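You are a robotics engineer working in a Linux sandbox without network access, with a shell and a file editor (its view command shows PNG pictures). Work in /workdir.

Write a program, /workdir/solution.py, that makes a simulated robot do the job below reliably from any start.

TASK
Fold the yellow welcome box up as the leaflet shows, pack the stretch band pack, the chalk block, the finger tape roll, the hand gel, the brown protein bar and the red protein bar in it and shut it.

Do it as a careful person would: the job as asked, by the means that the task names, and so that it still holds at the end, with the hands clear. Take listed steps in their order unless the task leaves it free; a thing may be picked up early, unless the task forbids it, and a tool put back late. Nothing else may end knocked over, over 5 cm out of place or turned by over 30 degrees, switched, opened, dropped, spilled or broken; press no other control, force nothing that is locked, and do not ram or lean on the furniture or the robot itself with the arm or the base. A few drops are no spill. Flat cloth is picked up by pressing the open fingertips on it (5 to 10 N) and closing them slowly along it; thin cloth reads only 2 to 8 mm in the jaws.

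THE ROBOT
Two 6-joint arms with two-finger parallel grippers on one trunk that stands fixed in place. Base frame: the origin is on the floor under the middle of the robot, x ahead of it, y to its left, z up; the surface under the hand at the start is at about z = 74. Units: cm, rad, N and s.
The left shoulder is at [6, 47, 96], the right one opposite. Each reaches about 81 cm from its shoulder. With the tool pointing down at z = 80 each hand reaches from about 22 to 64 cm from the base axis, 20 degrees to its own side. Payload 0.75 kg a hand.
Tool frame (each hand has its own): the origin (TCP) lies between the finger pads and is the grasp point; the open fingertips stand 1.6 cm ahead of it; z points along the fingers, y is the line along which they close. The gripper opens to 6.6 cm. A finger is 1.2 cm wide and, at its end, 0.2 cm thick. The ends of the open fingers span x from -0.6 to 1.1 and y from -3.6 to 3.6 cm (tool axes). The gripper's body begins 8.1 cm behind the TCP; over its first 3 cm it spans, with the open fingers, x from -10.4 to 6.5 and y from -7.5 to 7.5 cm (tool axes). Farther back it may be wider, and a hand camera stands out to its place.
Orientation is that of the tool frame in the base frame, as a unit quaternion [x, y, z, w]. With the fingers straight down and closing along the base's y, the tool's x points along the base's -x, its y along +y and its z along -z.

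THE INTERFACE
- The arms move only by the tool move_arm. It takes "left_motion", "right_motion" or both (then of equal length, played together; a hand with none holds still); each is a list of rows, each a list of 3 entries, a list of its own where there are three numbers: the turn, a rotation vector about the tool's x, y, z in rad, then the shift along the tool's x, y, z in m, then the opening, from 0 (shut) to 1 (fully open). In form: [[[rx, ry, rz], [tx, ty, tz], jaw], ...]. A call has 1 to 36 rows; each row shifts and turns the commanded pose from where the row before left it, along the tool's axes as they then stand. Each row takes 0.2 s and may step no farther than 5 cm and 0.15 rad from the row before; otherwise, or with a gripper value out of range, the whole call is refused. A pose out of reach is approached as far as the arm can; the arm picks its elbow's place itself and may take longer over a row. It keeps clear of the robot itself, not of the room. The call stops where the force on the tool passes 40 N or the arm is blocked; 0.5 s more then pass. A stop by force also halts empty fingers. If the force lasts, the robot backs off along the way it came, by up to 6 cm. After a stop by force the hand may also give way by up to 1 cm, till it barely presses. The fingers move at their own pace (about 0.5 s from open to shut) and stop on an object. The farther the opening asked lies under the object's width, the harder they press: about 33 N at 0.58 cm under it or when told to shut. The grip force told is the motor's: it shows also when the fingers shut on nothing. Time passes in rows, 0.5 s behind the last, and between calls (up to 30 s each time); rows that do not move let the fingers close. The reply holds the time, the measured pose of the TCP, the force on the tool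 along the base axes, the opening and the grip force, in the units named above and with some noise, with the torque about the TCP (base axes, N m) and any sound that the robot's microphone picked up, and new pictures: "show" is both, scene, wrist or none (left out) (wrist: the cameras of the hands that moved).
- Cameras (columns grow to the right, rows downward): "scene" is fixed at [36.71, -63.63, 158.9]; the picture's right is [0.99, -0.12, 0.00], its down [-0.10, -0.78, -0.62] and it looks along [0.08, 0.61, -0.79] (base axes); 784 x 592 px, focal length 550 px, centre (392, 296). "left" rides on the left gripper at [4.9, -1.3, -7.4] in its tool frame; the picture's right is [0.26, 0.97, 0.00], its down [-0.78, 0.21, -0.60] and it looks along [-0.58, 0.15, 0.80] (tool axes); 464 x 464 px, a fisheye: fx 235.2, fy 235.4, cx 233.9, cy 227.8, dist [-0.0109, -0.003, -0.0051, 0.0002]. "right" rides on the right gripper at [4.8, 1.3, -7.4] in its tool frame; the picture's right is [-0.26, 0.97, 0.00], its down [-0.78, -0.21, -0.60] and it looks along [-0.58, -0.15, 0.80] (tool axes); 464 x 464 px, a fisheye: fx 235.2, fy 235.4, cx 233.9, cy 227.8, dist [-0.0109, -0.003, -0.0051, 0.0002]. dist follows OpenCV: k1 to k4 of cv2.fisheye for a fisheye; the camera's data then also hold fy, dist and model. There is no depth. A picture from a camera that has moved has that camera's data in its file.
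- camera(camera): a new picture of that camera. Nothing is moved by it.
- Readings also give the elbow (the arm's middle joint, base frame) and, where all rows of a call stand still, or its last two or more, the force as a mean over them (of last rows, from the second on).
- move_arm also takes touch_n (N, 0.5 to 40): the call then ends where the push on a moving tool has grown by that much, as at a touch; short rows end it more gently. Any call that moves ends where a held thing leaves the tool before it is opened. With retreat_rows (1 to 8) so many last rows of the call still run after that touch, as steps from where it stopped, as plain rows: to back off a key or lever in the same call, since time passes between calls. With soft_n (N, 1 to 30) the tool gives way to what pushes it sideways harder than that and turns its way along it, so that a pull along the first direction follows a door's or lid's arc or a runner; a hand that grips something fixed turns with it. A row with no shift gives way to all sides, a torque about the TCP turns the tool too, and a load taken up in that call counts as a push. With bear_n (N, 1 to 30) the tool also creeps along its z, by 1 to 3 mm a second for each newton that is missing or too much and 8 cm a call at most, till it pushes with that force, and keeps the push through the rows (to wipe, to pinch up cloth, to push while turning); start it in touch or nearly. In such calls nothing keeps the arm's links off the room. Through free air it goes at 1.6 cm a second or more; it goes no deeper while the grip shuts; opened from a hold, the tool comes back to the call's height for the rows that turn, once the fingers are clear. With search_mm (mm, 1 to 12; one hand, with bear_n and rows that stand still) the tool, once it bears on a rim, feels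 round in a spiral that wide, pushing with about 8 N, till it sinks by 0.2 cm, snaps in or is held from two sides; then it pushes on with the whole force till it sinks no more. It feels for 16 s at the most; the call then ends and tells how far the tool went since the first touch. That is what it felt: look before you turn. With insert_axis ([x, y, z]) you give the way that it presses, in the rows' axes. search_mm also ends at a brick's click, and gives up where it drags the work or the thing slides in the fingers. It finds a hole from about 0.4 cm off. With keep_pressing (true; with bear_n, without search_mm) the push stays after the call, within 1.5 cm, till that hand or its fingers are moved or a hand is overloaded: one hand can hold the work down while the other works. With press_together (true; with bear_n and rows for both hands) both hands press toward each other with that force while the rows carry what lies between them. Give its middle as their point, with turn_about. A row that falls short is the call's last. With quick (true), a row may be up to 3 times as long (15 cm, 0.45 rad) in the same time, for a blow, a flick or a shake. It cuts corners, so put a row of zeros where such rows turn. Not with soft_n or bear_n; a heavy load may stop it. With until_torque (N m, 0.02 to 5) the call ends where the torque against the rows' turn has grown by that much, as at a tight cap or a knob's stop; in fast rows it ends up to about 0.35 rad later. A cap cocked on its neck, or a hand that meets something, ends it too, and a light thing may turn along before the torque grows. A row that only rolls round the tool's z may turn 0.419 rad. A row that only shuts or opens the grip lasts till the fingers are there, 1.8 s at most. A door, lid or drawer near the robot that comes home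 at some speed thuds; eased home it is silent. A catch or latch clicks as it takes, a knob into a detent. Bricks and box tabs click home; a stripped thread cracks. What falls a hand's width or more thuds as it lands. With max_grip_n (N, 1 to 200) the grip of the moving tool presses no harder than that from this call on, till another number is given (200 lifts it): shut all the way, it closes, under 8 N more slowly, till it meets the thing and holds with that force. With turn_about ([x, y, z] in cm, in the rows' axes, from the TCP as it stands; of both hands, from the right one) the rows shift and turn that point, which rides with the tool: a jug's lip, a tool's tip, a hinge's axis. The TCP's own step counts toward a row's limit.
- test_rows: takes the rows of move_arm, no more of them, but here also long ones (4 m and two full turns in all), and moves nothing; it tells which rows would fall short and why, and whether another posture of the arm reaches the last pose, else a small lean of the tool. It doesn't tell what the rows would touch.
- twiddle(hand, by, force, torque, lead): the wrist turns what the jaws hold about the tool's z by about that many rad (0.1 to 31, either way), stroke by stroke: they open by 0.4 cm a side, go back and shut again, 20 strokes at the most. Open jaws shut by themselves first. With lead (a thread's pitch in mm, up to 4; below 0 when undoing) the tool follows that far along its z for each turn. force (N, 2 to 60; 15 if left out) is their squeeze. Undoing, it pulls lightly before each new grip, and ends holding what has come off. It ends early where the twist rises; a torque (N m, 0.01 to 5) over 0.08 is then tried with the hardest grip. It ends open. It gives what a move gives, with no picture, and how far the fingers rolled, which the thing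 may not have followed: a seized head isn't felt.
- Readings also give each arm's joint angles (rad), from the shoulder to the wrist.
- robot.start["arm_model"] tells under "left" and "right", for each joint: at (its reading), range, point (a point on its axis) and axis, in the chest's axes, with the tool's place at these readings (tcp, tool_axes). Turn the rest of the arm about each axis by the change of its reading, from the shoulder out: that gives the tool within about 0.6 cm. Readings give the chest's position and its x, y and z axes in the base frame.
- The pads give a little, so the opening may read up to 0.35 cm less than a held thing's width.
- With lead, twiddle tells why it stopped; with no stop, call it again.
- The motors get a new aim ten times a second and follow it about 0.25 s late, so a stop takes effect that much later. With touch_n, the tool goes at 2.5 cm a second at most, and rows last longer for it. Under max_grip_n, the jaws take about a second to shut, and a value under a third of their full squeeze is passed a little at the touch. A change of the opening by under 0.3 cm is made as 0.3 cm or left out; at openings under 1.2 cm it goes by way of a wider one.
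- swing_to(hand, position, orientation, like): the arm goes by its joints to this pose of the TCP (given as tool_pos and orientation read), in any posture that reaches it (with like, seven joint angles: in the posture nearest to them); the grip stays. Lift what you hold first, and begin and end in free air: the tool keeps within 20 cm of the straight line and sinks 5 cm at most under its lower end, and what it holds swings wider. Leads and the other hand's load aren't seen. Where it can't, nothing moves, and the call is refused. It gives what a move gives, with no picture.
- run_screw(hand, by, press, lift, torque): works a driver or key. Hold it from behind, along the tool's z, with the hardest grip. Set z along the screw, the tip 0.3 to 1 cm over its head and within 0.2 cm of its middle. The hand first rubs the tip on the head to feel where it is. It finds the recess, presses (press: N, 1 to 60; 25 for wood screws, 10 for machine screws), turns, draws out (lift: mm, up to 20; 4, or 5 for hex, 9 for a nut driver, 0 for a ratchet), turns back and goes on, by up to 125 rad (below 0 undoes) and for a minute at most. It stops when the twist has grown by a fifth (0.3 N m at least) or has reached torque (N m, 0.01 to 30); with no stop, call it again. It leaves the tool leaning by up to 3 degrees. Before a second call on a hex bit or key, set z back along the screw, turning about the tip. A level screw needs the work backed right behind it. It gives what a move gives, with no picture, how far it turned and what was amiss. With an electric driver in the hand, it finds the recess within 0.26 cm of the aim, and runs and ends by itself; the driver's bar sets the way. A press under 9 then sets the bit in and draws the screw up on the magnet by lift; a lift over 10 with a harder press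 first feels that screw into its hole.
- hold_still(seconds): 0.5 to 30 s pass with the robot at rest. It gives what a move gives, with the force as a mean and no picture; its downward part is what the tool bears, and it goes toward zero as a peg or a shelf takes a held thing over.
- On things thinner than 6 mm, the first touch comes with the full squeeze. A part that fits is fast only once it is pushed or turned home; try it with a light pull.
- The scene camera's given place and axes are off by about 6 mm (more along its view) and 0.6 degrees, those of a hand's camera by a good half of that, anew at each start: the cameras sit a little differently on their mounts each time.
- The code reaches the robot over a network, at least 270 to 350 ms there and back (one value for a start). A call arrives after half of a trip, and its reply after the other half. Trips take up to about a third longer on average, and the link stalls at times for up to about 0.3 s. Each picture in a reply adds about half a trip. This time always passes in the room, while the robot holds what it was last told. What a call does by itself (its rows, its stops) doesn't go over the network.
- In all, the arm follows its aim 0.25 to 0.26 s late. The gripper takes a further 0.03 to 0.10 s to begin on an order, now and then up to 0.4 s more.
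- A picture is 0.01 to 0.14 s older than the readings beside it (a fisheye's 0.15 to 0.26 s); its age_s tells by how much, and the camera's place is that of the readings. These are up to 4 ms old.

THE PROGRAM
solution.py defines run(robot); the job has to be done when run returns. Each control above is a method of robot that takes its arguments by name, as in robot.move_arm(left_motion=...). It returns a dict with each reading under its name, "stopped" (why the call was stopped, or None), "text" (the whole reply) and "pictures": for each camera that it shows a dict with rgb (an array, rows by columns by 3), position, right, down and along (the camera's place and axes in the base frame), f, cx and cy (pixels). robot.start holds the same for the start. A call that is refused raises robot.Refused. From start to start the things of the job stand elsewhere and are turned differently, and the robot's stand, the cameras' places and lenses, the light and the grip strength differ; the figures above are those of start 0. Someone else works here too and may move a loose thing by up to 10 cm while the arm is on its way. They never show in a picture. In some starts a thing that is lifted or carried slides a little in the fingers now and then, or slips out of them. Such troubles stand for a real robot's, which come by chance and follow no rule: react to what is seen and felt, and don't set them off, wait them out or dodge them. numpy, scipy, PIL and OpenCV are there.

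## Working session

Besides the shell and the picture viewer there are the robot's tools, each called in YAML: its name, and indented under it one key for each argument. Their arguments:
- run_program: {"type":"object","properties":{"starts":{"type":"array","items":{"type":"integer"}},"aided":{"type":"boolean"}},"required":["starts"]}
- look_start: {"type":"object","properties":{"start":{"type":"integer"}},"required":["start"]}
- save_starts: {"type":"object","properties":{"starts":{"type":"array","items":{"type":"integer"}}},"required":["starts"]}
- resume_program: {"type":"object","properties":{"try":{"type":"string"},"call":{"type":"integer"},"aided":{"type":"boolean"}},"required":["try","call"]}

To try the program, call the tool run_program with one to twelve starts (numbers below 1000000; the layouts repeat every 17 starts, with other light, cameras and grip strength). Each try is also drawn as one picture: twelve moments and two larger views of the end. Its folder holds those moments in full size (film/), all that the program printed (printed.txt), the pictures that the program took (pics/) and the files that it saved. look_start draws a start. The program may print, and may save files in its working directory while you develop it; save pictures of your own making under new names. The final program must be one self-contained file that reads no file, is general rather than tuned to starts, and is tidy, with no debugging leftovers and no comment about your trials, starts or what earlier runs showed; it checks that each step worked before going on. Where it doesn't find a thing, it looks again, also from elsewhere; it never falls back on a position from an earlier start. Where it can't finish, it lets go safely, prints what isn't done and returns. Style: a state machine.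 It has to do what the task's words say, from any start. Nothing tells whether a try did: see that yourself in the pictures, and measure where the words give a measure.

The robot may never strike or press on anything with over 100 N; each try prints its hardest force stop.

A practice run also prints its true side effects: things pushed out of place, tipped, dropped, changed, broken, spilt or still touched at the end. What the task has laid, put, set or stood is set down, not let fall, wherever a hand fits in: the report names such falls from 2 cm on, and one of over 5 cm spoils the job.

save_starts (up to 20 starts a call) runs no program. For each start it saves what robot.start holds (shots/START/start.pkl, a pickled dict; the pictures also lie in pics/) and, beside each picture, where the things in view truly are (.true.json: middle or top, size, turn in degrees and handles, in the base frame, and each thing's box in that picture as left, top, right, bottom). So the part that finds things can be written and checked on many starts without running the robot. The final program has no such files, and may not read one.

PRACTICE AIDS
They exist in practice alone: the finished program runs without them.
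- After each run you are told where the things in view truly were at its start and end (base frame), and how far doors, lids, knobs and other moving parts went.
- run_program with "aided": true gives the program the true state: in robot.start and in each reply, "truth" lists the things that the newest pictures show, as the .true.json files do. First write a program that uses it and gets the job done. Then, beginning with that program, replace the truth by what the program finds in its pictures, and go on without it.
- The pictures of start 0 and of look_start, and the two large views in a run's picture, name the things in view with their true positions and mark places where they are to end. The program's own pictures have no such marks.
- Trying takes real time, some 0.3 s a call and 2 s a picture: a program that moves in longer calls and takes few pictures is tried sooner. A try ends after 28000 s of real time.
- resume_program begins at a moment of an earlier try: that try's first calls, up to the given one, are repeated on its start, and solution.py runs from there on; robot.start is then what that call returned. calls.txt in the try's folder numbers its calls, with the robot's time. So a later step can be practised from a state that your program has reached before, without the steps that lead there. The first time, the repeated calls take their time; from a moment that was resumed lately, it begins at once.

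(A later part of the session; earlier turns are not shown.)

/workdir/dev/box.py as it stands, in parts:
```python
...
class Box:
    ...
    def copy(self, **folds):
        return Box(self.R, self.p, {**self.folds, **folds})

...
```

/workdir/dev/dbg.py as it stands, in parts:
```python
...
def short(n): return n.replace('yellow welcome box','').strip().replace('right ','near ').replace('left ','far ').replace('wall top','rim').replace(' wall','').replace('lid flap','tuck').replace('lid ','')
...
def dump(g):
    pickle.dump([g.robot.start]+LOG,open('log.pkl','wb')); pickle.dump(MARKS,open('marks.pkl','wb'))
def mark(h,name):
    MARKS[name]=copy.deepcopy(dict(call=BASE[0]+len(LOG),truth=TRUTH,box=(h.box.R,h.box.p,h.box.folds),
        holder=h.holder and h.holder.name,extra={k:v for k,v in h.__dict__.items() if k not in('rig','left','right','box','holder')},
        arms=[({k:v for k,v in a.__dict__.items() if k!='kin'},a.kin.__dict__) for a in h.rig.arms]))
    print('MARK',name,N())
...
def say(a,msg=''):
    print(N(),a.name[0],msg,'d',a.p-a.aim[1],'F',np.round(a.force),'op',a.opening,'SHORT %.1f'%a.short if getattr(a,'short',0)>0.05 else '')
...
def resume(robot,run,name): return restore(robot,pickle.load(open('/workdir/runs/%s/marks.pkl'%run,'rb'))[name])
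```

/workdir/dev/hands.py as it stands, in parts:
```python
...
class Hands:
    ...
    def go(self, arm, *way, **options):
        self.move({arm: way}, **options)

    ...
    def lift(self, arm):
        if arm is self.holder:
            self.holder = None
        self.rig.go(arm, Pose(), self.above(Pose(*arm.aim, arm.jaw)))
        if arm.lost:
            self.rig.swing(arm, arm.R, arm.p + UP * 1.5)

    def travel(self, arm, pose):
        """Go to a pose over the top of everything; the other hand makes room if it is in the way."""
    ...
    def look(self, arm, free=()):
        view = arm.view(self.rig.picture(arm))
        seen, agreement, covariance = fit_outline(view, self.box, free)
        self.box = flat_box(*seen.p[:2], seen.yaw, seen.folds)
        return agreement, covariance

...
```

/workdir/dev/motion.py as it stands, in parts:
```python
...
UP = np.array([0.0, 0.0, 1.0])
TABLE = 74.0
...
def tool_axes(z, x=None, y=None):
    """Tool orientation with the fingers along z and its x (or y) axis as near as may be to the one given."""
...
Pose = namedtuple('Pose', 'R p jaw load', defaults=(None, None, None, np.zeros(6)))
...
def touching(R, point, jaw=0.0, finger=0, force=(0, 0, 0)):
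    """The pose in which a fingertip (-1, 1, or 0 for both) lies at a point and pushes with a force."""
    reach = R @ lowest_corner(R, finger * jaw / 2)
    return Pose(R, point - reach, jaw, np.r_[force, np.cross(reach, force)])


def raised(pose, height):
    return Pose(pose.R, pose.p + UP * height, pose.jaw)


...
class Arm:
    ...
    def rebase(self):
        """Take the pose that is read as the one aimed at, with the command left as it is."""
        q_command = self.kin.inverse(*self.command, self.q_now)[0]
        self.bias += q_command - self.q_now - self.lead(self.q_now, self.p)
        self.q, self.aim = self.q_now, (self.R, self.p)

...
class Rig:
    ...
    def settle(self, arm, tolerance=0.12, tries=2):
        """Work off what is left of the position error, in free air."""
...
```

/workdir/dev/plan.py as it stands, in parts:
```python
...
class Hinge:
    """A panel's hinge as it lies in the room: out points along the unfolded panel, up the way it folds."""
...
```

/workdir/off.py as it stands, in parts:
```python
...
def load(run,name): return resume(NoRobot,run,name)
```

```bash
cd /workdir && cat dev/sight.py dev/dbg.py dev/e9.py
```

```text
class View:
    """A picture with its camera."""

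    def __init__(self, picture):
        self.rgb = np.asarray(picture['rgb'])
        self.eye = np.array(picture['position'], float)
        self.R = Rotation.from_matrix(np.stack([picture[k] for k in ('right', 'down', 'along')], 1)).as_matrix()
        self.focal = np.array([picture['f'], picture.get('fy', picture['f'])])
        self.centre = np.array([picture['cx'], picture['cy']])
        self.lens = picture['dist'] if picture.get('model') == 'fisheye' else None
        smooth = cv2.GaussianBlur(self.rgb.astype(np.float32), (0, 0), 0.8)
        self.light = smooth[..., :2].mean(-1)
        self.card = self.card_map(smooth)

    def card_map(self, smooth):
        """+1 where a pixel shows card, -1 where it shows something else, 0 where it is too dark to tell."""
        r, g, b = np.moveaxis(smooth, -1, 0) + 1
        yellow = np.clip((0.52 - b / self.light.clip(1)) / 0.1, -1, 1)
        yellow = np.minimum(yellow, np.clip((0.19 - np.abs(g / r - 0.8)) / 0.05, -1, 1))
        return (yellow * np.clip((self.light - 45) / 25, 0, 1)).astype(np.float32)

    def bend(self, angle):
        return angle * (1 + sum(k * angle ** (2 * n + 2) for n, k in enumerate(self.lens)))

    def project(self, points):
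        d = (points - self.eye) @ self.R
        r = np.maximum(np.linalg.norm(d[..., :2], axis=-1), 1e-9)
        if self.lens is None:
            scale = 1 / np.maximum(d[..., 2], 1e-3)
        else:
            scale = self.bend(np.minimum(np.arctan2(r, d[..., 2]), 1.5)) / r
        return self.centre + self.focal * d[..., :2] * scale[..., None]

    def rays(self, pixels):
        xy = (pixels - self.centre) / self.focal
        r = np.maximum(np.linalg.norm(xy, axis=-1), 1e-9)
        angle = np.arctan(r) if self.lens is None else np.minimum(r, 1.4)
        for _ in range(0 if self.lens is None else 5):
            angle = np.minimum(angle + r - self.bend(angle), 1.5)
        return np.concatenate([xy * (np.sin(angle) / r)[..., None], np.cos(angle)[..., None]], -1) @ self.R.T

    def shows(self, pixels, margin=4):
        inside = ((pixels > margin) & (pixels < np.array(self.light.shape[::-1]) - margin)).all(-1)
        return inside if self.lens is None else inside & (np.linalg.norm(pixels - self.centre, axis=-1) < 245 - margin)

    @staticmethod
    def sample(image, pixels):
        pixels = pixels.astype(np.float32)
        return cv2.remap(image, pixels[..., 0], pixels[..., 1], cv2.INTER_LINEAR)


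def outline_in(view, box):
    """The points of the box's outline that a view shows against its surroundings."""
    frames = box.frames()
    points, outward, owners = [], [], []
    for name, (R, t) in frames.items():
        flat, normals, _ = EDGES[name]
        facing = np.sign(((view.eye - t) @ R)[2] - CARD / 2)
        points.append((flat + UP * facing * CARD / 2) @ R.T + t)
        outward.append(normals @ R.T)
        owners += [name] * len(flat)
    points, outward, owners = np.vstack(points), np.vstack(outward), np.array(owners)
    along = np.vstack([np.cross(EDGES[name][1], UP) @ R.T for name, (R, t) in frames.items()])
    pixels = view.project(points)
    tangent = view.project(points + along * 0.05) - pixels
    size = np.linalg.norm(tangent, axis=1).clip(1e-6)
    normal = tangent[:, ::-1] * [1, -1] / size[:, None]
    normal *= np.sign(((view.project(points + outward * 0.05) - pixels) * normal).sum(1))[:, None]
    keep = view.shows(pixels)
    for offset, covered in ((7, False), (3, False), (-5, True)):
        keep &= np.isfinite(box.depth(view.eye, view.rays(pixels + normal * offset), frames)) == covered
    return points[keep], pixels[keep], normal[keep], owners[keep], np.minimum(size[keep] / 0.4, 1.5)


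def match_outline(view, pixels, normal, reach):
    """How far along each normal the card ends in the picture, and how clearly."""
    width = max(3, reach // 3)
    steps = np.arange(-reach - width, reach + width + 1)
    line = pixels[:, None] + normal[:, None] * steps[:, None]
    profile = view.sample(view.card, line) * view.shows(line, 0)
    total = np.c_[np.zeros(len(pixels)), np.cumsum(profile, 1)]
    at = np.arange(width, len(steps) - width)
    inside, outside = (total[:, at] - total[:, at - width]) / width, (total[:, at + width + 1] - total[:, at + 1]) / width
    score = (inside - outside) / 2
    best = np.argmax(score - 0.25 * (steps[at] / reach) ** 2, 1).clip(1, len(at) - 2)
    rows = np.arange(len(pixels))
    before, here, after = (score[rows, best + k] for k in (-1, 0, 1))
    fine = np.clip(0.5 * (before - after) / np.minimum(before - 2 * here + after, -1e-3), -0.5, 0.5)
    return steps[at][best] + fine, np.clip((here - 0.55) / 0.25, 0, 1)


LOOSE = (2.0, 2.0, 1.5, 0.06, 0.06, 0.1)
ON_TABLE = (2.0, 2.0, 0.1, 0.004, 0.004, 0.15)


def fit_outline(view, box, free=(), spread=ON_TABLE, reaches=(40, 30, 22, 15, 10, 7, 5, 4, 4)):
    """Move the box, and the folds that are free, till its outline lies on the one in the picture."""
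    box = box.copy()
    prior = np.r_[spread, [0.4] * len(free)]
    moved = np.zeros(len(prior))
    for reach in reaches:
        points, pixels, normal, owners, size = outline_in(view, box)
        if len(points) < 10:
            return box, 0.0, np.diag(prior ** 2)
        miss, clear = match_outline(view, pixels, normal, reach)
        slope = np.stack([((view.project(points + e * 0.01) - pixels) * normal).sum(1) for e in np.eye(3)], 1) / 0.01
        columns = [slope, np.cross(points - box.p, slope)]
        frames = box.frames()
        for name in free:
            R, t = frames[name]
            carried = np.isin(owners, carried_by(name))
            lever = np.cross(R @ PANELS[name].axis, points - (R @ PANELS[name].pivot + t))
            columns.append(((lever * slope).sum(1) * carried)[:, None])
        J, step = np.hstack(columns), np.zeros(len(prior))
        for scale in (reach, reach / 2, reach / 4):
            weight = clear * size / (1 + ((miss - J @ step) / scale) ** 2) ** 2 / (8 * scale ** 2)
            H = J.T @ (J * weight[:, None]) + np.diag(prior ** -2)
            step = np.linalg.solve(H, J.T @ (weight * miss) - moved / prior ** 2)
        moved += step
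        box.R, box.p = rot(step[3:6]) @ box.R, box.p + step[:3]
        for name, angle in zip(free, step[6:]):
            box.folds[name] += np.degrees(angle)
    seen = np.abs(view.sample(view.card, (pixels - normal * 5)[None]) * view.sample(view.card, (pixels + normal * 5)[None]))[0] > 0.5
    agree = (clear > 0.3) & (np.abs(miss) < 2.5)
    return box, (agree & seen).sum() / max(seen.sum(), 10), np.linalg.inv(H)


def carried_by(name):
    return [name] + [n for key, panel in PANELS.items() if panel.parent == name for n in carried_by(key)]


FINGER_END = np.array([[1.16, 1.03, 0.1], [0.95, 0.0, 1.6], [-0.1, 0.0, 1.6], [-0.61, 0.13, 0.1]])


def find_mount(picture, arm):
    """How far the hand camera sits from its given place (tool axes), told by the open fingertips; None if unseen."""
    view = View(picture)
    R, p = arm.told
    view.eye, view.R = (view.eye - p) @ R, R.T @ view.R
    light = cv2.GaussianBlur(view.rgb.max(-1).astype(np.float32), (0, 0), 0.7) + 20
    shifts = np.stack(np.meshgrid(*[np.arange(-28, 28.1, 0.5)] * 2), -1).reshape(-1, 1, 2)
    slopes, found = [], []
    for side in (-1, 1):
        corners = (FINGER_END + [0, arm.opening / 2, 0]) * [1, side, 1]
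        points = np.vstack([np.linspace(a, b, 10)[1:-1] for a, b in zip(corners[:-1], corners[1:])])
        pixels = view.project(points)
        along = view.project(points + np.repeat(np.diff(corners, axis=0), 8, 0) * 0.01) - pixels
        normal = along[:, ::-1] * [-side, side] / np.linalg.norm(along, axis=1)[:, None]
        outside, inside = (view.sample(light, pixels + shifts + normal * k) for k in (1.2, -1.2))
        contrast = (outside - inside).mean(1)
        best = np.argmax(contrast)
        if np.percentile(np.log(outside[best] / inside[best]), 20) < 0.3:
            return None
        found.append(shifts[best, 0])
        slopes.append(np.stack([(view.project(points - e * 0.1) - pixels).mean(0) / 0.1 for e in np.eye(3)], 1))
    return np.linalg.lstsq(np.vstack(slopes), np.concatenate(found), rcond=None)[0]


def flat_box(x, y, yaw, folds=None):
    return Box(spin(UP, yaw), [x, y, TABLE], folds)


def calibrate(arms, sightings, box):
    """Joint offsets and camera turns from fits (arm, joint angles, box, covariance) of the blank lying still."""
    spread = np.r_[np.tile(np.radians([0.9, 0.6, 0.6, 2.5, 2.0, 2.5, 0.35, 0.35, 0.35]), 2), 5, 5, 20]
    weights = [np.linalg.cholesky(np.linalg.inv(C[:6, :6] / 4 + np.diag([0.06] * 3 + [0.002] * 3) ** 2)).T
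               for _, _, _, C in sightings]

    def misses(x):
        x = x * spread
        true = flat_box(box.p[0] + x[18], box.p[1] + x[19], box.yaw + x[20])
        out = [x / spread]
        for (arm, q, seen, _), weight in zip(sightings, weights):
            own = x[9 * arms.index(arm):][:9]
            (R0, p0), (R1, p1) = arm.kin.forward(q), arm.kin.forward(q + own[:6])
            turn = R0 @ rot(own[6:]).T @ R1.T
            out.append(weight @ np.r_[seen.p - p0 - turn @ (true.p - p1), rotvec(seen.R @ true.R.T @ turn.T)])
        return np.concatenate(out)

    x = least_squares(misses, np.zeros(21), loss='soft_l1').x * spread
    for k, arm in enumerate(arms):
        arm.offset, arm.camera_turn = x[9 * k:9 * k + 6], rot(x[9 * k + 6:9 * k + 9])
    return flat_box(box.p[0] + x[18], box.p[1] + x[19], box.yaw + x[20])

import pickle, copy
np.set_printoptions(precision=2, suppress=True, linewidth=200)
LOG=[]; TRUTH={}; MARKS={}; BASE=[0]
def short(n): return n.replace('yellow welcome box','').strip().replace('right ','near ').replace('left ','far ').replace('wall top','rim').replace(' wall','').replace('lid flap','tuck').replace('lid ','')
def N(): return '#%d'%(BASE[0]+len(LOG))
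_take=Rig.take
def _t(self,reply):
    if reply is not self.reply:
        LOG.append(dict(reply,aim={a.name:a.aim for a in self.arms},cmd={a.name:a.command for a in self.arms},cal={a.name:(a.offset,a.camera_shift,a.camera_turn) for a in self.arms}))
        if 'truth' in reply: TRUTH.update({short(t['name']):t for t in reply['truth']})
        if reply['stopped']: print(N(),'STOP',reply['stopped'][:120])
        for l in reply['text'].split('\n'):
            if 'sound' in l or 'heard' in l or 'out of reach' in l: print(N(),l[-110:])
    return _take(self,reply)
Rig.take=_t
def dump(g):
    pickle.dump([g.robot.start]+LOG,open('log.pkl','wb')); pickle.dump(MARKS,open('marks.pkl','wb'))
def mark(h,name):
    MARKS[name]=copy.deepcopy(dict(call=BASE[0]+len(LOG),truth=TRUTH,box=(h.box.R,h.box.p,h.box.folds),
        holder=h.holder and h.holder.name,extra={k:v for k,v in h.__dict__.items() if k not in('rig','left','right','box','holder')},
        arms=[({k:v for k,v in a.__dict__.items() if k!='kin'},a.kin.__dict__) for a in h.rig.arms]))
    print('MARK',name,N())
def restore(robot,m,cls=None):
    h=object.__new__(cls or Hands); g=h.rig=object.__new__(Rig); g.robot=robot; g.reply=robot.start; arms=[]
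    for d,k in m['arms']:
        a=object.__new__(Arm); a.__dict__.update(d); a.kin=object.__new__(Kinematics); a.kin.__dict__.update(k); arms.append(a)
    g.arms=tuple(arms); g.left,g.right=h.left,h.right=arms; h.box=Box(*m['box']); h.__dict__.update(m['extra']); TRUTH.update(m['truth']); BASE[0]=m['call']
    h.holder=m['holder'] and getattr(h,m['holder'])
    return h
def from_log(robot,run,i,call):
    log=pickle.load(open('/workdir/runs/%s/log.pkl'%run,'rb')); live=robot.start
    class Fake: start=log[0]
    h=Hands(Fake); g=h.rig; g.robot=robot; g.reply=live
    for e in log[:i+1]:
        if 'truth' in e: TRUTH.update({short(t['name']):t for t in e['truth']})
        if 'box' in e: h.box=flat_box(*e['box'][0][:2],e['box'][1],e['box'][2])
    for a in g.arms:
        a.offset,a.camera_shift,a.camera_turn=log[i]['cal'][a.name]; a.read(live); a.command=log[i]['cmd'][a.name]; a.lost=False; a.jaw=6.6 if a.opening>6 else a.opening; a.rebase()
    BASE[0]=call
    return h
def say(a,msg=''):
    print(N(),a.name[0],msg,'d',a.p-a.aim[1],'F',np.round(a.force),'op',a.opening,'SHORT %.1f'%a.short if getattr(a,'short',0)>0.05 else '')
def angles(g,msg=''):
    t={short(t['name']):t for t in g.reply.get('truth',[])}; b=t.get('')
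    print('   T',msg,b and '%.1f %.1f %.0f/%d'%(*b['centre'][:2],(b['yaw']+360)%360-180,b['tilt']),' '.join('%s=%.0f'%(''.join(w[0] for w in k.split()) if ' ' in k else k,v['now']) for k,v in sorted(t.items()) if 'now' in v and abs(v['now'])>0.7))
def true_box(T=None):
    T=TRUTH if T is None else {short(t['name']):t for t in T}; b=T['']
    return flat_box(*b['centre'][:2],b['yaw']+180,{k:T[k]['now'] if k in T and 'now' in T[k] else 0.0 for k in PANELS})
def note(*a): print(N(),*[np.round(x,2) if isinstance(x,float) else x for x in a])
def peek(h,msg='',arm=None):
    h.rig.go(arm or h.left,Pose(load=(arm or h.left).load),show='both'); angles(h.rig,msg)
_look=Hands.look
def _l(s,a,free=()):
    q,C=_look(s,a,free); b=s.box
    print('   V',b.p[:2],'%.1f q %.2f'%(b.yaw,q),{k:round(b.folds[k]) for k in free},'sd',np.sqrt(np.diag(C))[:2],np.round(np.degrees(np.sqrt(np.diag(C))[5:]),1),end=''); angles(s.rig)
    LOG[-1]['box']=(b.p,b.yaw,dict(b.folds))
    if USE_TRUE_FOLDS:
        for k in b.folds:
            if k in TRUTH and 'now' in TRUTH[k]: b.folds[k]=TRUTH[k]['now']
    return q,C
Hands.look=_l
USE_TRUE_FOLDS=True
VERBOSE=True
def resume(robot,run,name): return restore(robot,pickle.load(open('/workdir/runs/%s/marks.pkl'%run,'rb'))[name])
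def run(robot):
    h=resume(robot,'034_start0','straddle'); g=h.rig; L,R=g.arms; arm=L
    def show(m):
        say(L,m); t={short(t['name']):t for t in g.reply['truth']}; print([t[k]['now'] for k in ('front','rim','inner') if k in t], g.reply['left_gripper_force'], g.reply['left_tool_pos'])
    try:
        middle = Hinge(h.box, 'front')
        p=arm.aim[1] + middle.out * ((middle.middle - arm.aim[1]) @ middle.out - 0.33)+UP*0.6
        h.go(arm, Pose(p=p,jaw=0.0,load=arm.load*0.5), rest=4, show='wrist', step=0.3); show('squeezed')
        h.go(arm, Pose(load=arm.load), rest=10, show='wrist'); show('wait')
        for n in (20,12,7):
            h.go(arm, Pose(load=arm.load), rest=5, show='wrist',max_grip_n=n); show(n)
        h.go(arm, Pose(jaw=3.0), rest=2, show='wrist',max_grip_n=200); show('open')
        h.box.folds.update({name: 90.0 for name in ('front', 'rim', 'inner', 'near side', 'far side', 'near front ear', 'far front ear')})
        h.lift(L); h.look(L); mark(h,'rolled')
    finally: dump(g)
```

```bash
cd /workdir && ls runs | tail -12 && ls runs/034_start0 runs/034_start0/pics | head -60 && cat runs/034_start0/printed.txt | tail -50 && cat mont.py vl.py crop.py
```

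```text
025_start0
026_start0
027_start0
028_start0
029_start0
030_start0
031_start0
032_start0
033_start0
034_start0
035_start0
036_start0
runs/034_start0:
calls.txt
film
film.png
log.pkl
marks.pkl
pics
printed.txt
solution.py

runs/034_start0/pics:
222_left.json
222_left.png
227_left.json
227_left.png
229_left.json
229_left.png
229_scene.json
229_scene.png
231_left.json
231_left.png
231_scene.json
231_scene.png
232_left.json
232_left.png
232_scene.json
232_scene.png
233_left.json
233_left.png
233_scene.json
233_scene.png
234_left.json
234_left.png
234_scene.json
234_scene.png
235_left.json
235_left.png
235_scene.json
235_scene.png
237_left.json
237_left.png
#174 roll left (0, 0) 2.34
#175 hold right (array([-0.  , -5.55,  0.3 ]), (24, 0, 18)) 1.65
   V [37.55 -6.62] 9.5 q 0.94 {} sd [0.14 0.13] [0.5]   T  37.9 -6.5 10/0 fbe=89 ffe=88 fs=86 inner=1 nbe=89 nfe=89 ns=86
   T  37.9 -6.5 10/0 fbe=89 ffe=94 front=90 inner=13 nbe=89 nfe=94 rim=97
#183 l roll d [-0.49  0.5  -0.77] F [ 2. -2.  7.] op 4.18 
   T  37.8 -6.0 10/0 ffe=93 fs=90 front=90 inner=36 nbe=89 nfe=93 ns=90 rim=99
#184 l roll d [-0.52  0.67 -0.96] F [ 6. -8.  0.] op 2.96 
   T  37.7 -5.6 10/0 ffe=90 fs=90 front=89 inner=59 nbe=89 nfe=90 ns=90 rim=96
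#185 l down d [-0.49  0.85 -0.95] F [-3.  4. 11.] op 2.65 
   T  37.7 -5.5 10/0 ffe=90 fs=90 front=89 inner=64 nbe=89 nfe=90 ns=90 rim=96
MARK straddle #185
#186 l squeezed d [-0.41  0.61 -0.98] F [ 6. -9. -2.] op 0.82 
   T  37.8 -5.9 10/0 ffe=90 fs=90 front=90 inner=110 nbe=88 nfe=90 ns=90 rim=70
#187 l opened d [-0.34  0.64 -0.62] F [ 1. -1. -4.] op 2.98 
   T  37.8 -5.9 10/0 ffe=90 fs=90 front=90 inner=109 nbe=88 nfe=90 ns=90 rim=70
   V [37.88 -5.77] 9.0 q 0.83 {} sd [0.19 0.06] [0.3]   T  37.8 -5.9 10/0 fbe=88 ffe=90 front=90 inner=109 nbe=88 nfe=90 rim=70
MARK rolled #189
import sys,cv2,numpy as np,glob,os
def mont(files,cols,out='v/a.png',w=None,gam=1.0):
    ims=[]
    for f in files:
        im=cv2.imread(f)
        if w: im=cv2.resize(im,(w,int(im.shape[0]*w/im.shape[1])),interpolation=cv2.INTER_AREA)
        im=(255*(im/255.)**gam).astype(np.uint8)
        cv2.putText(im,os.path.basename(f)[:-4],(4,14),0,0.5,(255,255,255),1)
        ims.append(im)
    H=max(i.shape[0] for i in ims); W=max(i.shape[1] for i in ims)
    ims=[np.pad(i,((0,H-i.shape[0]),(0,W-i.shape[1]),(0,0))) for i in ims]
    while len(ims)%cols: ims.append(np.zeros_like(ims[0]))
    cv2.imwrite(out,np.vstack([np.hstack(ims[k:k+cols]) for k in range(0,len(ims),cols)]))
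if __name__=='__main__':
    d=sorted(glob.glob('runs/%s*'%sys.argv[1]))[-1]; cols=int(sys.argv[2]); w=int(sys.argv[3]) or None
    fs=[]
    for a in sys.argv[4:]:
        fs+=sorted(glob.glob(d+'/'+(a if '/' in a else 'pics/'+a)+'*.png'))
    mont(fs,cols,w=w,gam=0.8)
import pickle,glob,time
for f in ('motion','box','sight'): exec(open('/workdir/dev/%s.py'%f).read())
np.set_printoptions(precision=2,suppress=True,linewidth=200)
def true_box(T,folds=None):
    b=[t for t in T if t['name']=='yellow welcome box'][0]
    return Box(spin(UP,b['yaw']+180),[*b['centre'][:2],74.0],folds)
def draw(view,box,col=(255,0,0),im=None,s=1):
    im=cv2.resize(view.rgb,None,fx=s,fy=s,interpolation=cv2.INTER_CUBIC) if im is None else im
    for p in outline_in(view,box)[1]: cv2.circle(im,tuple(int(round((c+.5)*s-.5)) for c in p),1,col,-1)
    return im
def grid(ims,cols,out='/workdir/v/a.png'):
    ims=list(ims)
    while len(ims)%cols: ims.append(np.zeros_like(ims[0]))
    cv2.imwrite(out,np.vstack([np.hstack(ims[k:k+cols]) for k in range(0,len(ims),cols)])[...,::-1])
import sys,cv2,numpy as np,glob,os
d=sorted(glob.glob('runs/%s*'%sys.argv[1]))[-1]; cam=sys.argv[2]; x0,y0,x1,y1=map(int,sys.argv[3].split(',')); s=float(sys.argv[4]); cols=int(sys.argv[5])
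fs=sorted(glob.glob(d+'/pics/*_%s.png'%cam)); ims=[]
for i in sys.argv[6].split(','):
    f=fs[int(i)]; im=cv2.resize(cv2.imread(f)[y0:y1,x0:x1],None,fx=s,fy=s,interpolation=cv2.INTER_CUBIC)
    im=(255*(im/255.)**0.8).astype(np.uint8); cv2.putText(im,os.path.basename(f)[:-4],(4,14),0,0.5,(255,255,255),1); ims.append(im)
while len(ims)%cols: ims.append(np.zeros_like(ims[0]))
cv2.imwrite('v/a.png',np.vstack([np.hstack(ims[k:k+cols]) for k in range(0,len(ims),cols)]))
```

```bash
cd /workdir && python3 - <<'E'
import json
t=json.load(open('shots/0/pics/000_scene.true.json')) if __import__('os').path.exists('shots/0/pics/000_scene.true.json') else None
import glob
print(glob.glob('shots/0/**',recursive=True))
if t:
    for x in (t if isinstance(t,list) else t.get('things',t)):
        print(json.dumps(x)[:420])
E
```

```text
['shots/0/', 'shots/0/start.pkl', 'shots/0/pics', 'shots/0/pics/000_scene.png', 'shots/0/pics/000_left.json', 'shots/0/pics/000_left.png', 'shots/0/pics/000_scene.json', 'shots/0/pics/000_scene.true.json', 'shots/0/pics/000_right.true.json', 'shots/0/pics/000_right.png', 'shots/0/pics/000_left.true.json', 'shots/0/pics/000_right.json']
{"name": "yellow welcome box", "centre": [43.5, -4.7, 74.1], "size": [21.3, 17.3, 0.3], "yaw": 175.0, "tilt": 0, "foot_top_z": [74.0, 74.3], "box": [332, 283, 453, 361]}
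{"name": "stretch band pack", "centre": [49.8, 33.3, 75.0], "size": [8.2, 4.6, 2.1], "yaw": 0.0, "tilt": 0, "foot_top_z": [74.0, 76.1], "box": [381, 169, 420, 192]}
{"name": "yellow welcome box inside", "top": [43.4, -4.9, 74.3], "size": [18.6, 13.6], "yaw": 175.0}
{"name": "chalk block", "centre": [46.4, 23.7, 75.1], "size": [5.2, 5.2, 2.3], "yaw": -64.0, "tilt": 0, "foot_top_z": [74.0, 76.3], "box": [374, 196, 407, 225]}
{"name": "finger tape roll", "centre": [63.5, 34.5, 75.2], "size": [4.9, 4.9, 2.4], "yaw": -74.0, "tilt": 0, "foot_top_z": [74.0, 76.4], "box": [447, 161, 470, 183]}
{"name": "hand gel", "centre": [57.1, 26.1, 75.0], "size": [7.4, 3.4, 2.0], "yaw": -20.0, "tilt": 0, "foot_top_z": [74.0, 76.0], "box": [420, 190, 454, 208]}
{"name": "brown protein bar", "centre": [32.9, 22.7, 74.9], "size": [10.8, 3.2, 1.8], "yaw": -3.0, "tilt": 0, "foot_top_z": [74.0, 75.8], "box": [308, 211, 354, 227]}
{"name": "red protein bar", "centre": [36.6, 33.2, 74.9], "size": [10.8, 3.2, 1.8], "yaw": -24.0, "tilt": 0, "foot_top_z": [74.0, 75.8], "box": [318, 175, 367, 196]}
{"name": "yellow welcome box right side", "centre": [30.1, -3.5, 74.1], "moves": "turns", "axis": [0.1, 1.0, 0.0], "pivot": [32.9, -3.7, 74.1], "now": 0.0, "shut_open": [90.0, 0.0], "box": [302, 286, 337, 360]}
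{"name": "yellow welcome box right front ear", "centre": [31.2, 7.7, 74.1], "handles": [[31.8, 10.0, 74.1]], "moves": "turns", "axis": [1.0, -0.1, 0.0], "pivot": [30.8, 4.8, 74.1], "now": -0.0, "shut_open": [90.0, 0.0], "box": [310, 263, 336, 286]}
{"name": "yellow welcome box right back ear", "centre": [29.1, -14.7, 74.1], "handles": [[29.3, -17.0, 74.1]], "moves": "turns", "axis": [-1.0, 0.1, 0.0], "pivot": [29.3, -11.7, 74.1], "now": 0.0, "shut_open": [90.0, 0.0], "box": [301, 359, 331, 390]}
{"name": "yellow welcome box front wall", "centre": [44.6, 6.6, 74.1], "moves": "turns", "axis": [1.0, -0.1, 0.0], "pivot": [44.3, 3.9, 74.1], "now": -0.0, "shut_open": [90.0, 0.0], "box": [336, 262, 446, 285]}
{"name": "yellow welcome box wall top", "centre": [44.8, 9.7, 74.1], "moves": "turns", "axis": [1.0, -0.1, 0.0], "pivot": [44.8, 9.4, 74.1], "now": -0.0, "shut_open": [90.0, 0.0], "box": [339, 260, 442, 263]}
{"name": "small yellow plate", "centre": [56.5, 40.5, 78.6], "size": [7.9, 7.9, 1.1], "yaw": 0.0, "tilt": 90, "foot_top_z": [74.6, 82.5], "box": [408, 131, 443, 157]}
{"name": "medium green plate", "centre": [56.5, 44.9, 79.6], "size": [9.9, 9.9, 1.3], "yaw": 0.0, "tilt": 90, "foot_top_z": [74.6, 84.5], "box": [402, 111, 444, 145]}
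{"name": "yellow welcome box inner wall", "centre": [45.1, 12.7, 74.1], "handles": [[45.3, 14.6, 74.1]], "moves": "turns", "axis": [1.0, -0.1, 0.0], "pivot": [44.9, 10.0, 74.1], "now": -0.0, "shut_open": [90.0, 0.0], "box": [339, 240, 441, 261]}
```

```bash
cd /workdir && python3 mont.py 034 3 520 232_left 233_left 234_left 235_left 237_left 235_scene
```

```text
(no output)
```

View /workdir/v/a.png

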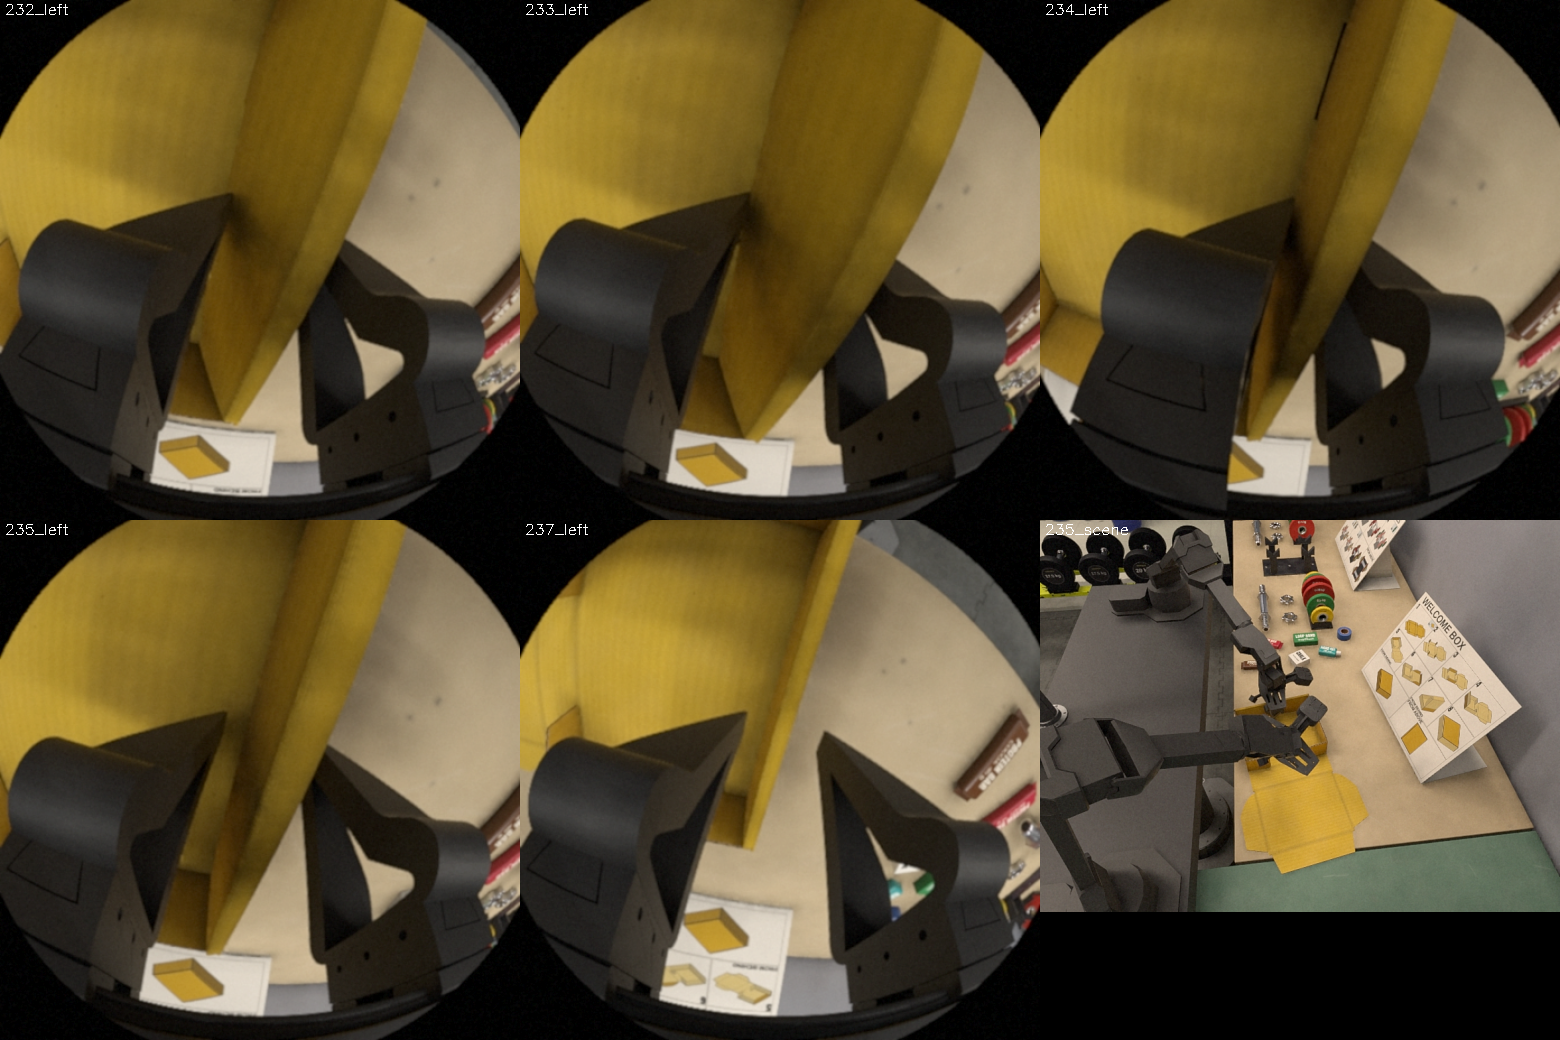

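```bash
cd /workdir && cat > dev/e9.py <<'E'
def run(robot):
    h=resume(robot,'034_start0','straddle'); g=h.rig; L,R=g.arms; arm=L
    def show(m):
        say(L,m); t={short(t['name']):t for t in g.reply['truth']}; a=[t[k]['now'] for k in ('front','rim','inner') if k in t]
        c=np.radians(np.cumsum(a)); print('    ',a, 'v %.2f z %.2f'%(8.65+np.cos(c)@[5.5,.66,5.64],.15+np.sin(c)@[5.5,.66,5.64]) if len(a)==3 else '', g.reply['left_gripper_force'], 'tip z %.2f'%((L.p+L.R[:,2]*1.6)[2]-TABLE))
    try:
        middle = Hinge(h.box, 'front')
        p=arm.aim[1] + middle.out * ((middle.middle - arm.aim[1]) @ middle.out - 0.33)+UP*0.6
        h.go(arm, Pose(p=p,jaw=0.0,load=arm.load*0.5), rest=4, show='wrist', step=0.3); show('squeezed')
        arm.rebase(); load=arm.load.copy()
        for f in (10,20,28,36):
            g.go(arm, Pose(load=load+np.r_[-UP*f,0,0,0]), rest=2, show='wrist'); show(f)
        h.go(arm, Pose(load=load), rest=2, show='wrist'); show('eased')
        h.go(arm, Pose(jaw=3.0), rest=2, show='wrist',max_grip_n=200); show('open')
        h.go(arm, Pose(jaw=6.6), rest=2, show='wrist',max_grip_n=200); show('open')
        h.box.folds.update({name: 90.0 for name in ('front', 'rim', 'inner', 'near side', 'far side', 'near front ear', 'far front ear')})
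        h.lift(L); h.look(L); mark(h,'rolled')
    finally: dump(g)
E
./mk.sh motion.py box.py sight.py plan.py hands.py dbg.py e9.py
```

```text
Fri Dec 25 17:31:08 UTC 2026
```

resume_program:
  try: "034_start0"
  call: 185
  aided: true

```text
start 0: the program ran to its end; ended at 523 s after 10 calls; force stops 0; side effects: none; picture: runs/037_start0/film.png
truly, at the start (base frame, cm): yellow welcome box middle [43.5, -4.7, 74.1], turned 175.0 degrees; stretch band pack middle [49.8, 33.3, 75.0], turned 0.0 degrees; yellow welcome box inside top [43.4, -4.9, 74.3], turned 175.0 degrees; chalk block middle [46.4, 23.7, 75.1], turned -64.0 degrees; finger tape roll middle [63.5, 34.5, 75.2], turned -74.0 degrees; hand gel middle [57.1, 26.1, 75.0], turned -20.0 degrees; brown protein bar middle [32.9, 22.7, 74.9], turned -3.0 degrees; red protein bar middle [36.6, 33.2, 74.9], turned -24.0 degrees; yellow welcome box right side middle [30.1, -3.5, 74.1], turned to 0.0 degrees (shut 90.0, open 0.0); yellow welcome box right front ear middle [31.2, 7.7, 74.1], turned to -0.0 degrees (shut 90.0, open 0.0); yellow welcome box right back ear middle [29.1, -14.7, 74.1], turned to 0.0 degrees (shut 90.0, open 0.0); yellow welcome box front wall middle [44.6, 6.6, 74.1], turned to -0.0 degrees (shut 90.0, open 0.0); yellow welcome box wall top middle [44.8, 9.7, 74.1], turned to -0.0 degrees (shut 90.0, open 0.0); small yellow plate middle [56.5, 40.5, 78.6], turned 0.0 degrees; medium green plate middle [56.5, 44.9, 79.6], turned 0.0 degrees; yellow welcome box inner wall middle [45.1, 12.7, 74.1], turned to -0.0 degrees (shut 90.0, open 0.0)
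truly, at the end (base frame, cm): yellow welcome box middle [37.8, -5.4, 74.1], turned -171.0 degrees; stretch band pack middle [49.8, 33.3, 75.0], turned 0.0 degrees; yellow welcome box inside top [37.8, -5.5, 74.3], turned -171.0 degrees; chalk block middle [46.4, 23.7, 75.1], turned -64.0 degrees; finger tape roll middle [63.5, 34.5, 75.2], turned -74.0 degrees; hand gel middle [57.1, 26.1, 75.0], turned -20.0 degrees; brown protein bar middle [32.9, 22.7, 74.9], turned -3.0 degrees; red protein bar middle [36.6, 33.2, 74.9], turned -24.0 degrees; yellow welcome box wall top middle [36.4, 2.9, 79.7], turned to 78.6 degrees (shut 90.0, open 0.0); yellow welcome box inner wall middle [36.5, 2.5, 77.1], turned to 100.5 degrees (shut 90.0, open 0.0); yellow welcome box front wall middle [36.4, 3.2, 76.9], turned to 89.6 degrees (shut 90.0, open 0.0); yellow welcome box right front ear middle [28.8, 1.6, 76.9], turned to 89.6 degrees (shut 90.0, open 0.0); yellow welcome box right back ear middle [31.5, -14.9, 76.9], turned to 88.3 degrees (shut 90.0, open 0.0); yellow welcome box back wall middle [39.6, -16.6, 74.2], turned to 0.0 degrees (shut 90.0, open 0.0); yellow welcome box left side middle [48.3, -3.6, 76.9], turned to 89.7 degrees (shut 90.0, open 0.0); yellow welcome box left back ear middle [46.8, -12.4, 76.9], turned to 87.7 degrees (shut 90.0, open 0.0)
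truly, parts that move: yellow welcome box right side turns from 90 (shut) to 0 (open) degrees: 0 at the start, 0 to 90.3 on the way, 89.6 at the end; yellow welcome box right front ear turns from 90 (shut) to 0 (open) degrees: -0 at the start, -0 to 89.6 on the way, 89.6 at the end; yellow welcome box right back ear turns from 90 (shut) to 0 (open) degrees: 0 at the start, 0 to 88.6 on the way, 88.3 at the end; yellow welcome box front wall turns from 90 (shut) to 0 (open) degrees: -0 at the start, -0 to 90 on the way, 89.6 at the end; yellow welcome box wall top turns from 90 (shut) to 0 (open) degrees: -0 at the start, -0 to 96 on the way, 78.6 at the end; yellow welcome box inner wall turns from 90 (shut) to 0 (open) degrees: -0 at the start, -0 to 108.5 on the way, 100.5 at the end; yellow welcome box left side turns from 90 (shut) to 0 (open) degrees: 90.3 at the start, 89.7 to 90.3 on the way, 89.7 at the end; yellow welcome box back wall turns from 90 (shut) to 0 (open) degrees: 0 at the start, 0 to 0.8 on the way, 0 at the end
#186 l squeezed d [-0.41  0.67 -1.1 ] F [  6. -10.  -4.] op 0.83 
     [89.9, 71.7, 108.5] v 8.04 z 0.22 22.6 tip z 0.85
#187 l 10 d [-0.16  0.34 -0.35] F [ 3. -6. -0.] op 0.84 
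     [90.0, 73.7, 106.5] v 8.04 z 0.20 23.1 tip z 0.50
#188 l 20 d [-0.17  0.42 -0.41] F [  6. -10.   8.] op 0.84 
     [89.8, 74.1, 106.2] v 8.04 z 0.19 22.6 tip z 0.44
#189 l 28 d [-0.18  0.43 -0.42] F [ 6. -9. 14.] op 0.84 
     [89.8, 75.0, 105.3] v 8.04 z 0.18 22.9 tip z 0.43
#190 l 36 d [-0.18  0.44 -0.45] F [ 5. -9. 20.] op 0.84 
     [89.8, 77.5, 102.9] v 8.05 z 0.16 23.1 tip z 0.40
#191 l eased d [-0.05  0.35 -0.14] F [ 1. -2. -3.] op 0.84 
     [89.7, 78.6, 101.8] v 8.04 z 0.14 22.2 tip z 0.71
#192 l open d [0.17 0.01 0.48] F [-0. -1. -4.] op 3.04 
     [89.6, 78.6, 100.5] v 7.91 z 0.15 0.2 tip z 1.33
#193 l open d [0.18 0.03 0.63] F [-0.  0. -3.] op 6.6 
     [89.6, 78.6, 100.5] v 7.91 z 0.15 0.0 tip z 1.48
   V [37.81 -5.16] 9.1 q 0.89 {} sd [0.15 0.06] [0.3]   T  37.8 -5.4 9/0 fs=90 front=90 inner=100 nbe=88 nfe=90 ns=90 rim=79
MARK rolled #195
```

```bash
cd /workdir && cat > dev/e9.py <<'E'
def run(robot):
    h=resume(robot,'037_start0','rolled'); g=h.rig; L,R=g.arms; arm=L
    def show(m):
        say(L,m); t={short(t['name']):t for t in g.reply['truth']}; a=[t[k]['now'] for k in ('front','rim','inner') if k in t]
        c=np.radians(np.cumsum(a)); print('    ',a, 'v %.2f z %.2f'%(8.65+np.cos(c)@[5.5,.66,5.64],.15+np.sin(c)@[5.5,.66,5.64]) if len(a)==3 else '', g.reply['left_gripper_force'], 'tip', (L.p+L.R@[.42,0,1.6]-h.box.p)@h.box.R)
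    try:
        Rt=tool_axes(-UP,x=h.box.R[:,1])
        pose=lambda f,z=5.85: touching(Rt,h.box(0,8.05,z),0.0,0,-UP*f)
        h.travel(L,raised(pose(0),0.8)); g.settle(L); h.look(L); show('above')
        h.go(L,pose(3),step=0.5,rest=1,show='wrist'); show('touch')
        for f in (10,18,26,34):
            g.go(arm, pose(f), rest=1, show='wrist'); show(f)
        h.lift(L); h.look(L); show('end'); mark(h,'seated')
    finally: dump(g)
E
./mk.sh motion.py box.py sight.py plan.py hands.py dbg.py e9.py
```

```text
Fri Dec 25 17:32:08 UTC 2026
```

resume_program:
  try: "037_start0"
  call: 195
  aided: true

```text
start 0: the program ran to its end; ended at 543 s after 11 calls; force stops 0; side effects: none; picture: runs/038_start0/film.png
truly, at the start (base frame, cm): yellow welcome box middle [43.5, -4.7, 74.1], turned 175.0 degrees; stretch band pack middle [49.8, 33.3, 75.0], turned 0.0 degrees; yellow welcome box inside top [43.4, -4.9, 74.3], turned 175.0 degrees; chalk block middle [46.4, 23.7, 75.1], turned -64.0 degrees; finger tape roll middle [63.5, 34.5, 75.2], turned -74.0 degrees; hand gel middle [57.1, 26.1, 75.0], turned -20.0 degrees; brown protein bar middle [32.9, 22.7, 74.9], turned -3.0 degrees; red protein bar middle [36.6, 33.2, 74.9], turned -24.0 degrees; yellow welcome box right side middle [30.1, -3.5, 74.1], turned to 0.0 degrees (shut 90.0, open 0.0); yellow welcome box right front ear middle [31.2, 7.7, 74.1], turned to -0.0 degrees (shut 90.0, open 0.0); yellow welcome box right back ear middle [29.1, -14.7, 74.1], turned to 0.0 degrees (shut 90.0, open 0.0); yellow welcome box front wall middle [44.6, 6.6, 74.1], turned to -0.0 degrees (shut 90.0, open 0.0); yellow welcome box wall top middle [44.8, 9.7, 74.1], turned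 to -0.0 degrees (shut 90.0, open 0.0); small yellow plate middle [56.5, 40.5, 78.6], turned 0.0 degrees; medium green plate middle [56.5, 44.9, 79.6], turned 0.0 degrees; yellow welcome box inner wall middle [45.1, 12.7, 74.1], turned to -0.0 degrees (shut 90.0, open 0.0)
truly, at the end (base frame, cm): yellow welcome box middle [37.7, -5.4, 74.2], turned -171.0 degrees; stretch band pack middle [49.8, 33.3, 75.0], turned 0.0 degrees; yellow welcome box inside top [37.8, -5.5, 74.3], turned -171.0 degrees; chalk block middle [46.4, 23.7, 75.1], turned -64.0 degrees; finger tape roll middle [63.5, 34.5, 75.2], turned -74.0 degrees; hand gel middle [57.1, 26.1, 75.0], turned -20.0 degrees; brown protein bar middle [32.9, 22.7, 74.9], turned -3.0 degrees; red protein bar middle [36.6, 33.2, 74.9], turned -24.0 degrees; yellow welcome box wall top middle [36.4, 2.9, 79.6], turned to 91.7 degrees (shut 90.0, open 0.0); yellow welcome box inner wall middle [36.4, 2.5, 76.9], turned to 87.5 degrees (shut 90.0, open 0.0); yellow welcome box front wall middle [36.3, 3.2, 76.9], turned to 89.5 degrees (shut 90.0, open 0.0); yellow welcome box right front ear middle [28.7, 1.6, 76.9], turned to 89.6 degrees (shut 90.0, open 0.0); yellow welcome box right back ear middle [31.5, -14.9, 76.9], turned to 88.3 degrees (shut 90.0, open 0.0); yellow welcome box back wall middle [39.6, -16.6, 74.2], turned to -0.1 degrees (shut 90.0, open 0.0); yellow welcome box left side middle [48.3, -3.6, 76.9], turned to 89.5 degrees (shut 90.0, open 0.0); yellow welcome box right side middle [27.2, -7.1, 76.9], turned to 89.5 degrees (shut 90.0, open 0.0)
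truly, parts that move: yellow welcome box right side turns from 90 (shut) to 0 (open) degrees: 0 at the start, 0 to 90.3 on the way, 89.5 at the end; yellow welcome box right front ear turns from 90 (shut) to 0 (open) degrees: -0 at the start, -0 to 90 on the way, 89.6 at the end; yellow welcome box right back ear turns from 90 (shut) to 0 (open) degrees: 0 at the start, 0 to 88.6 on the way, 88.3 at the end; yellow welcome box front wall turns from 90 (shut) to 0 (open) degrees: -0 at the start, -0 to 90.4 on the way, 89.5 at the end; yellow welcome box wall top turns from 90 (shut) to 0 (open) degrees: -0 at the start, -0 to 96 on the way, 91.7 at the end; yellow welcome box inner wall turns from 90 (shut) to 0 (open) degrees: -0 at the start, -0 to 108.5 on the way, 87.5 at the end; yellow welcome box left side turns from 90 (shut) to 0 (open) degrees: 90.3 at the start, 89.5 to 90.3 on the way, 89.5 at the end; yellow welcome box back wall turns from 90 (shut) to 0 (open) degrees: 0 at the start, -1.3 to 0.8 on the way, -0.1 at the end
   V [37.61 -5.32] 8.9 q 0.89 {} sd [0.09 0.04] [0.3]   T  37.8 -5.4 9/0 fs=90 front=90 inner=100 nbe=88 nfe=90 ns=90 rim=79
#199 l above d [ 0.22 -0.1  -0.03] F [-1.  2. -0.] op 0.0 
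     [89.6, 78.6, 100.5] v 7.91 z 0.15 26.0 tip [0.4  8.04 6.62]
#200 heard: click, click
#200 l touch d [0.32 0.05 0.11] F [ 3. -3. 11.] op 0.0 
     [90.4, 81.2, 97.9] v 7.91 z 0.11 25.6 tip [0.33 8.04 5.96]
#201 l 10 d [0.31 0.09 0.05] F [-2.  6. 16.] op 0.0 
     [89.7, 85.4, 93.8] v 7.91 z 0.07 25.8 tip [0.32 8.09 5.9 ]
#202 l 18 d [0.32 0.1  0.01] F [ 3. -3. 22.] op 0.0 
     [89.5, 89.4, 89.9] v 7.92 z 0.02 26.0 tip [0.33 8.1  5.86]
#203 l 26 d [ 0.32  0.12 -0.03] F [ 6. -6. 30.] op 0.0 
     [89.5, 90.2, 89.1] v 7.92 z 0.01 25.5 tip [0.34 8.11 5.82]
#204 l 34 d [0.3  0.21 0.  ] F [ 4. -2. 35.] op 0.0 
     [89.5, 91.4, 87.9] v 7.92 z 0.00 25.8 tip [0.34 8.21 5.86]
   V [37.61 -5.29] 8.9 q 0.93 {} sd [0.09 0.04] [0.3]   T  37.7 -5.4 9/0 fs=90 front=90 inner=88 nbe=88 nfe=90 ns=90 rim=92
#206 l end d [ 0.21  0.2  -0.18] F [ 3. -3. -3.] op 0.0 
     [89.5, 91.7, 87.5] v 7.91 z -0.00 25.3 tip [0.23 8.19 8.32]
MARK seated #206
```

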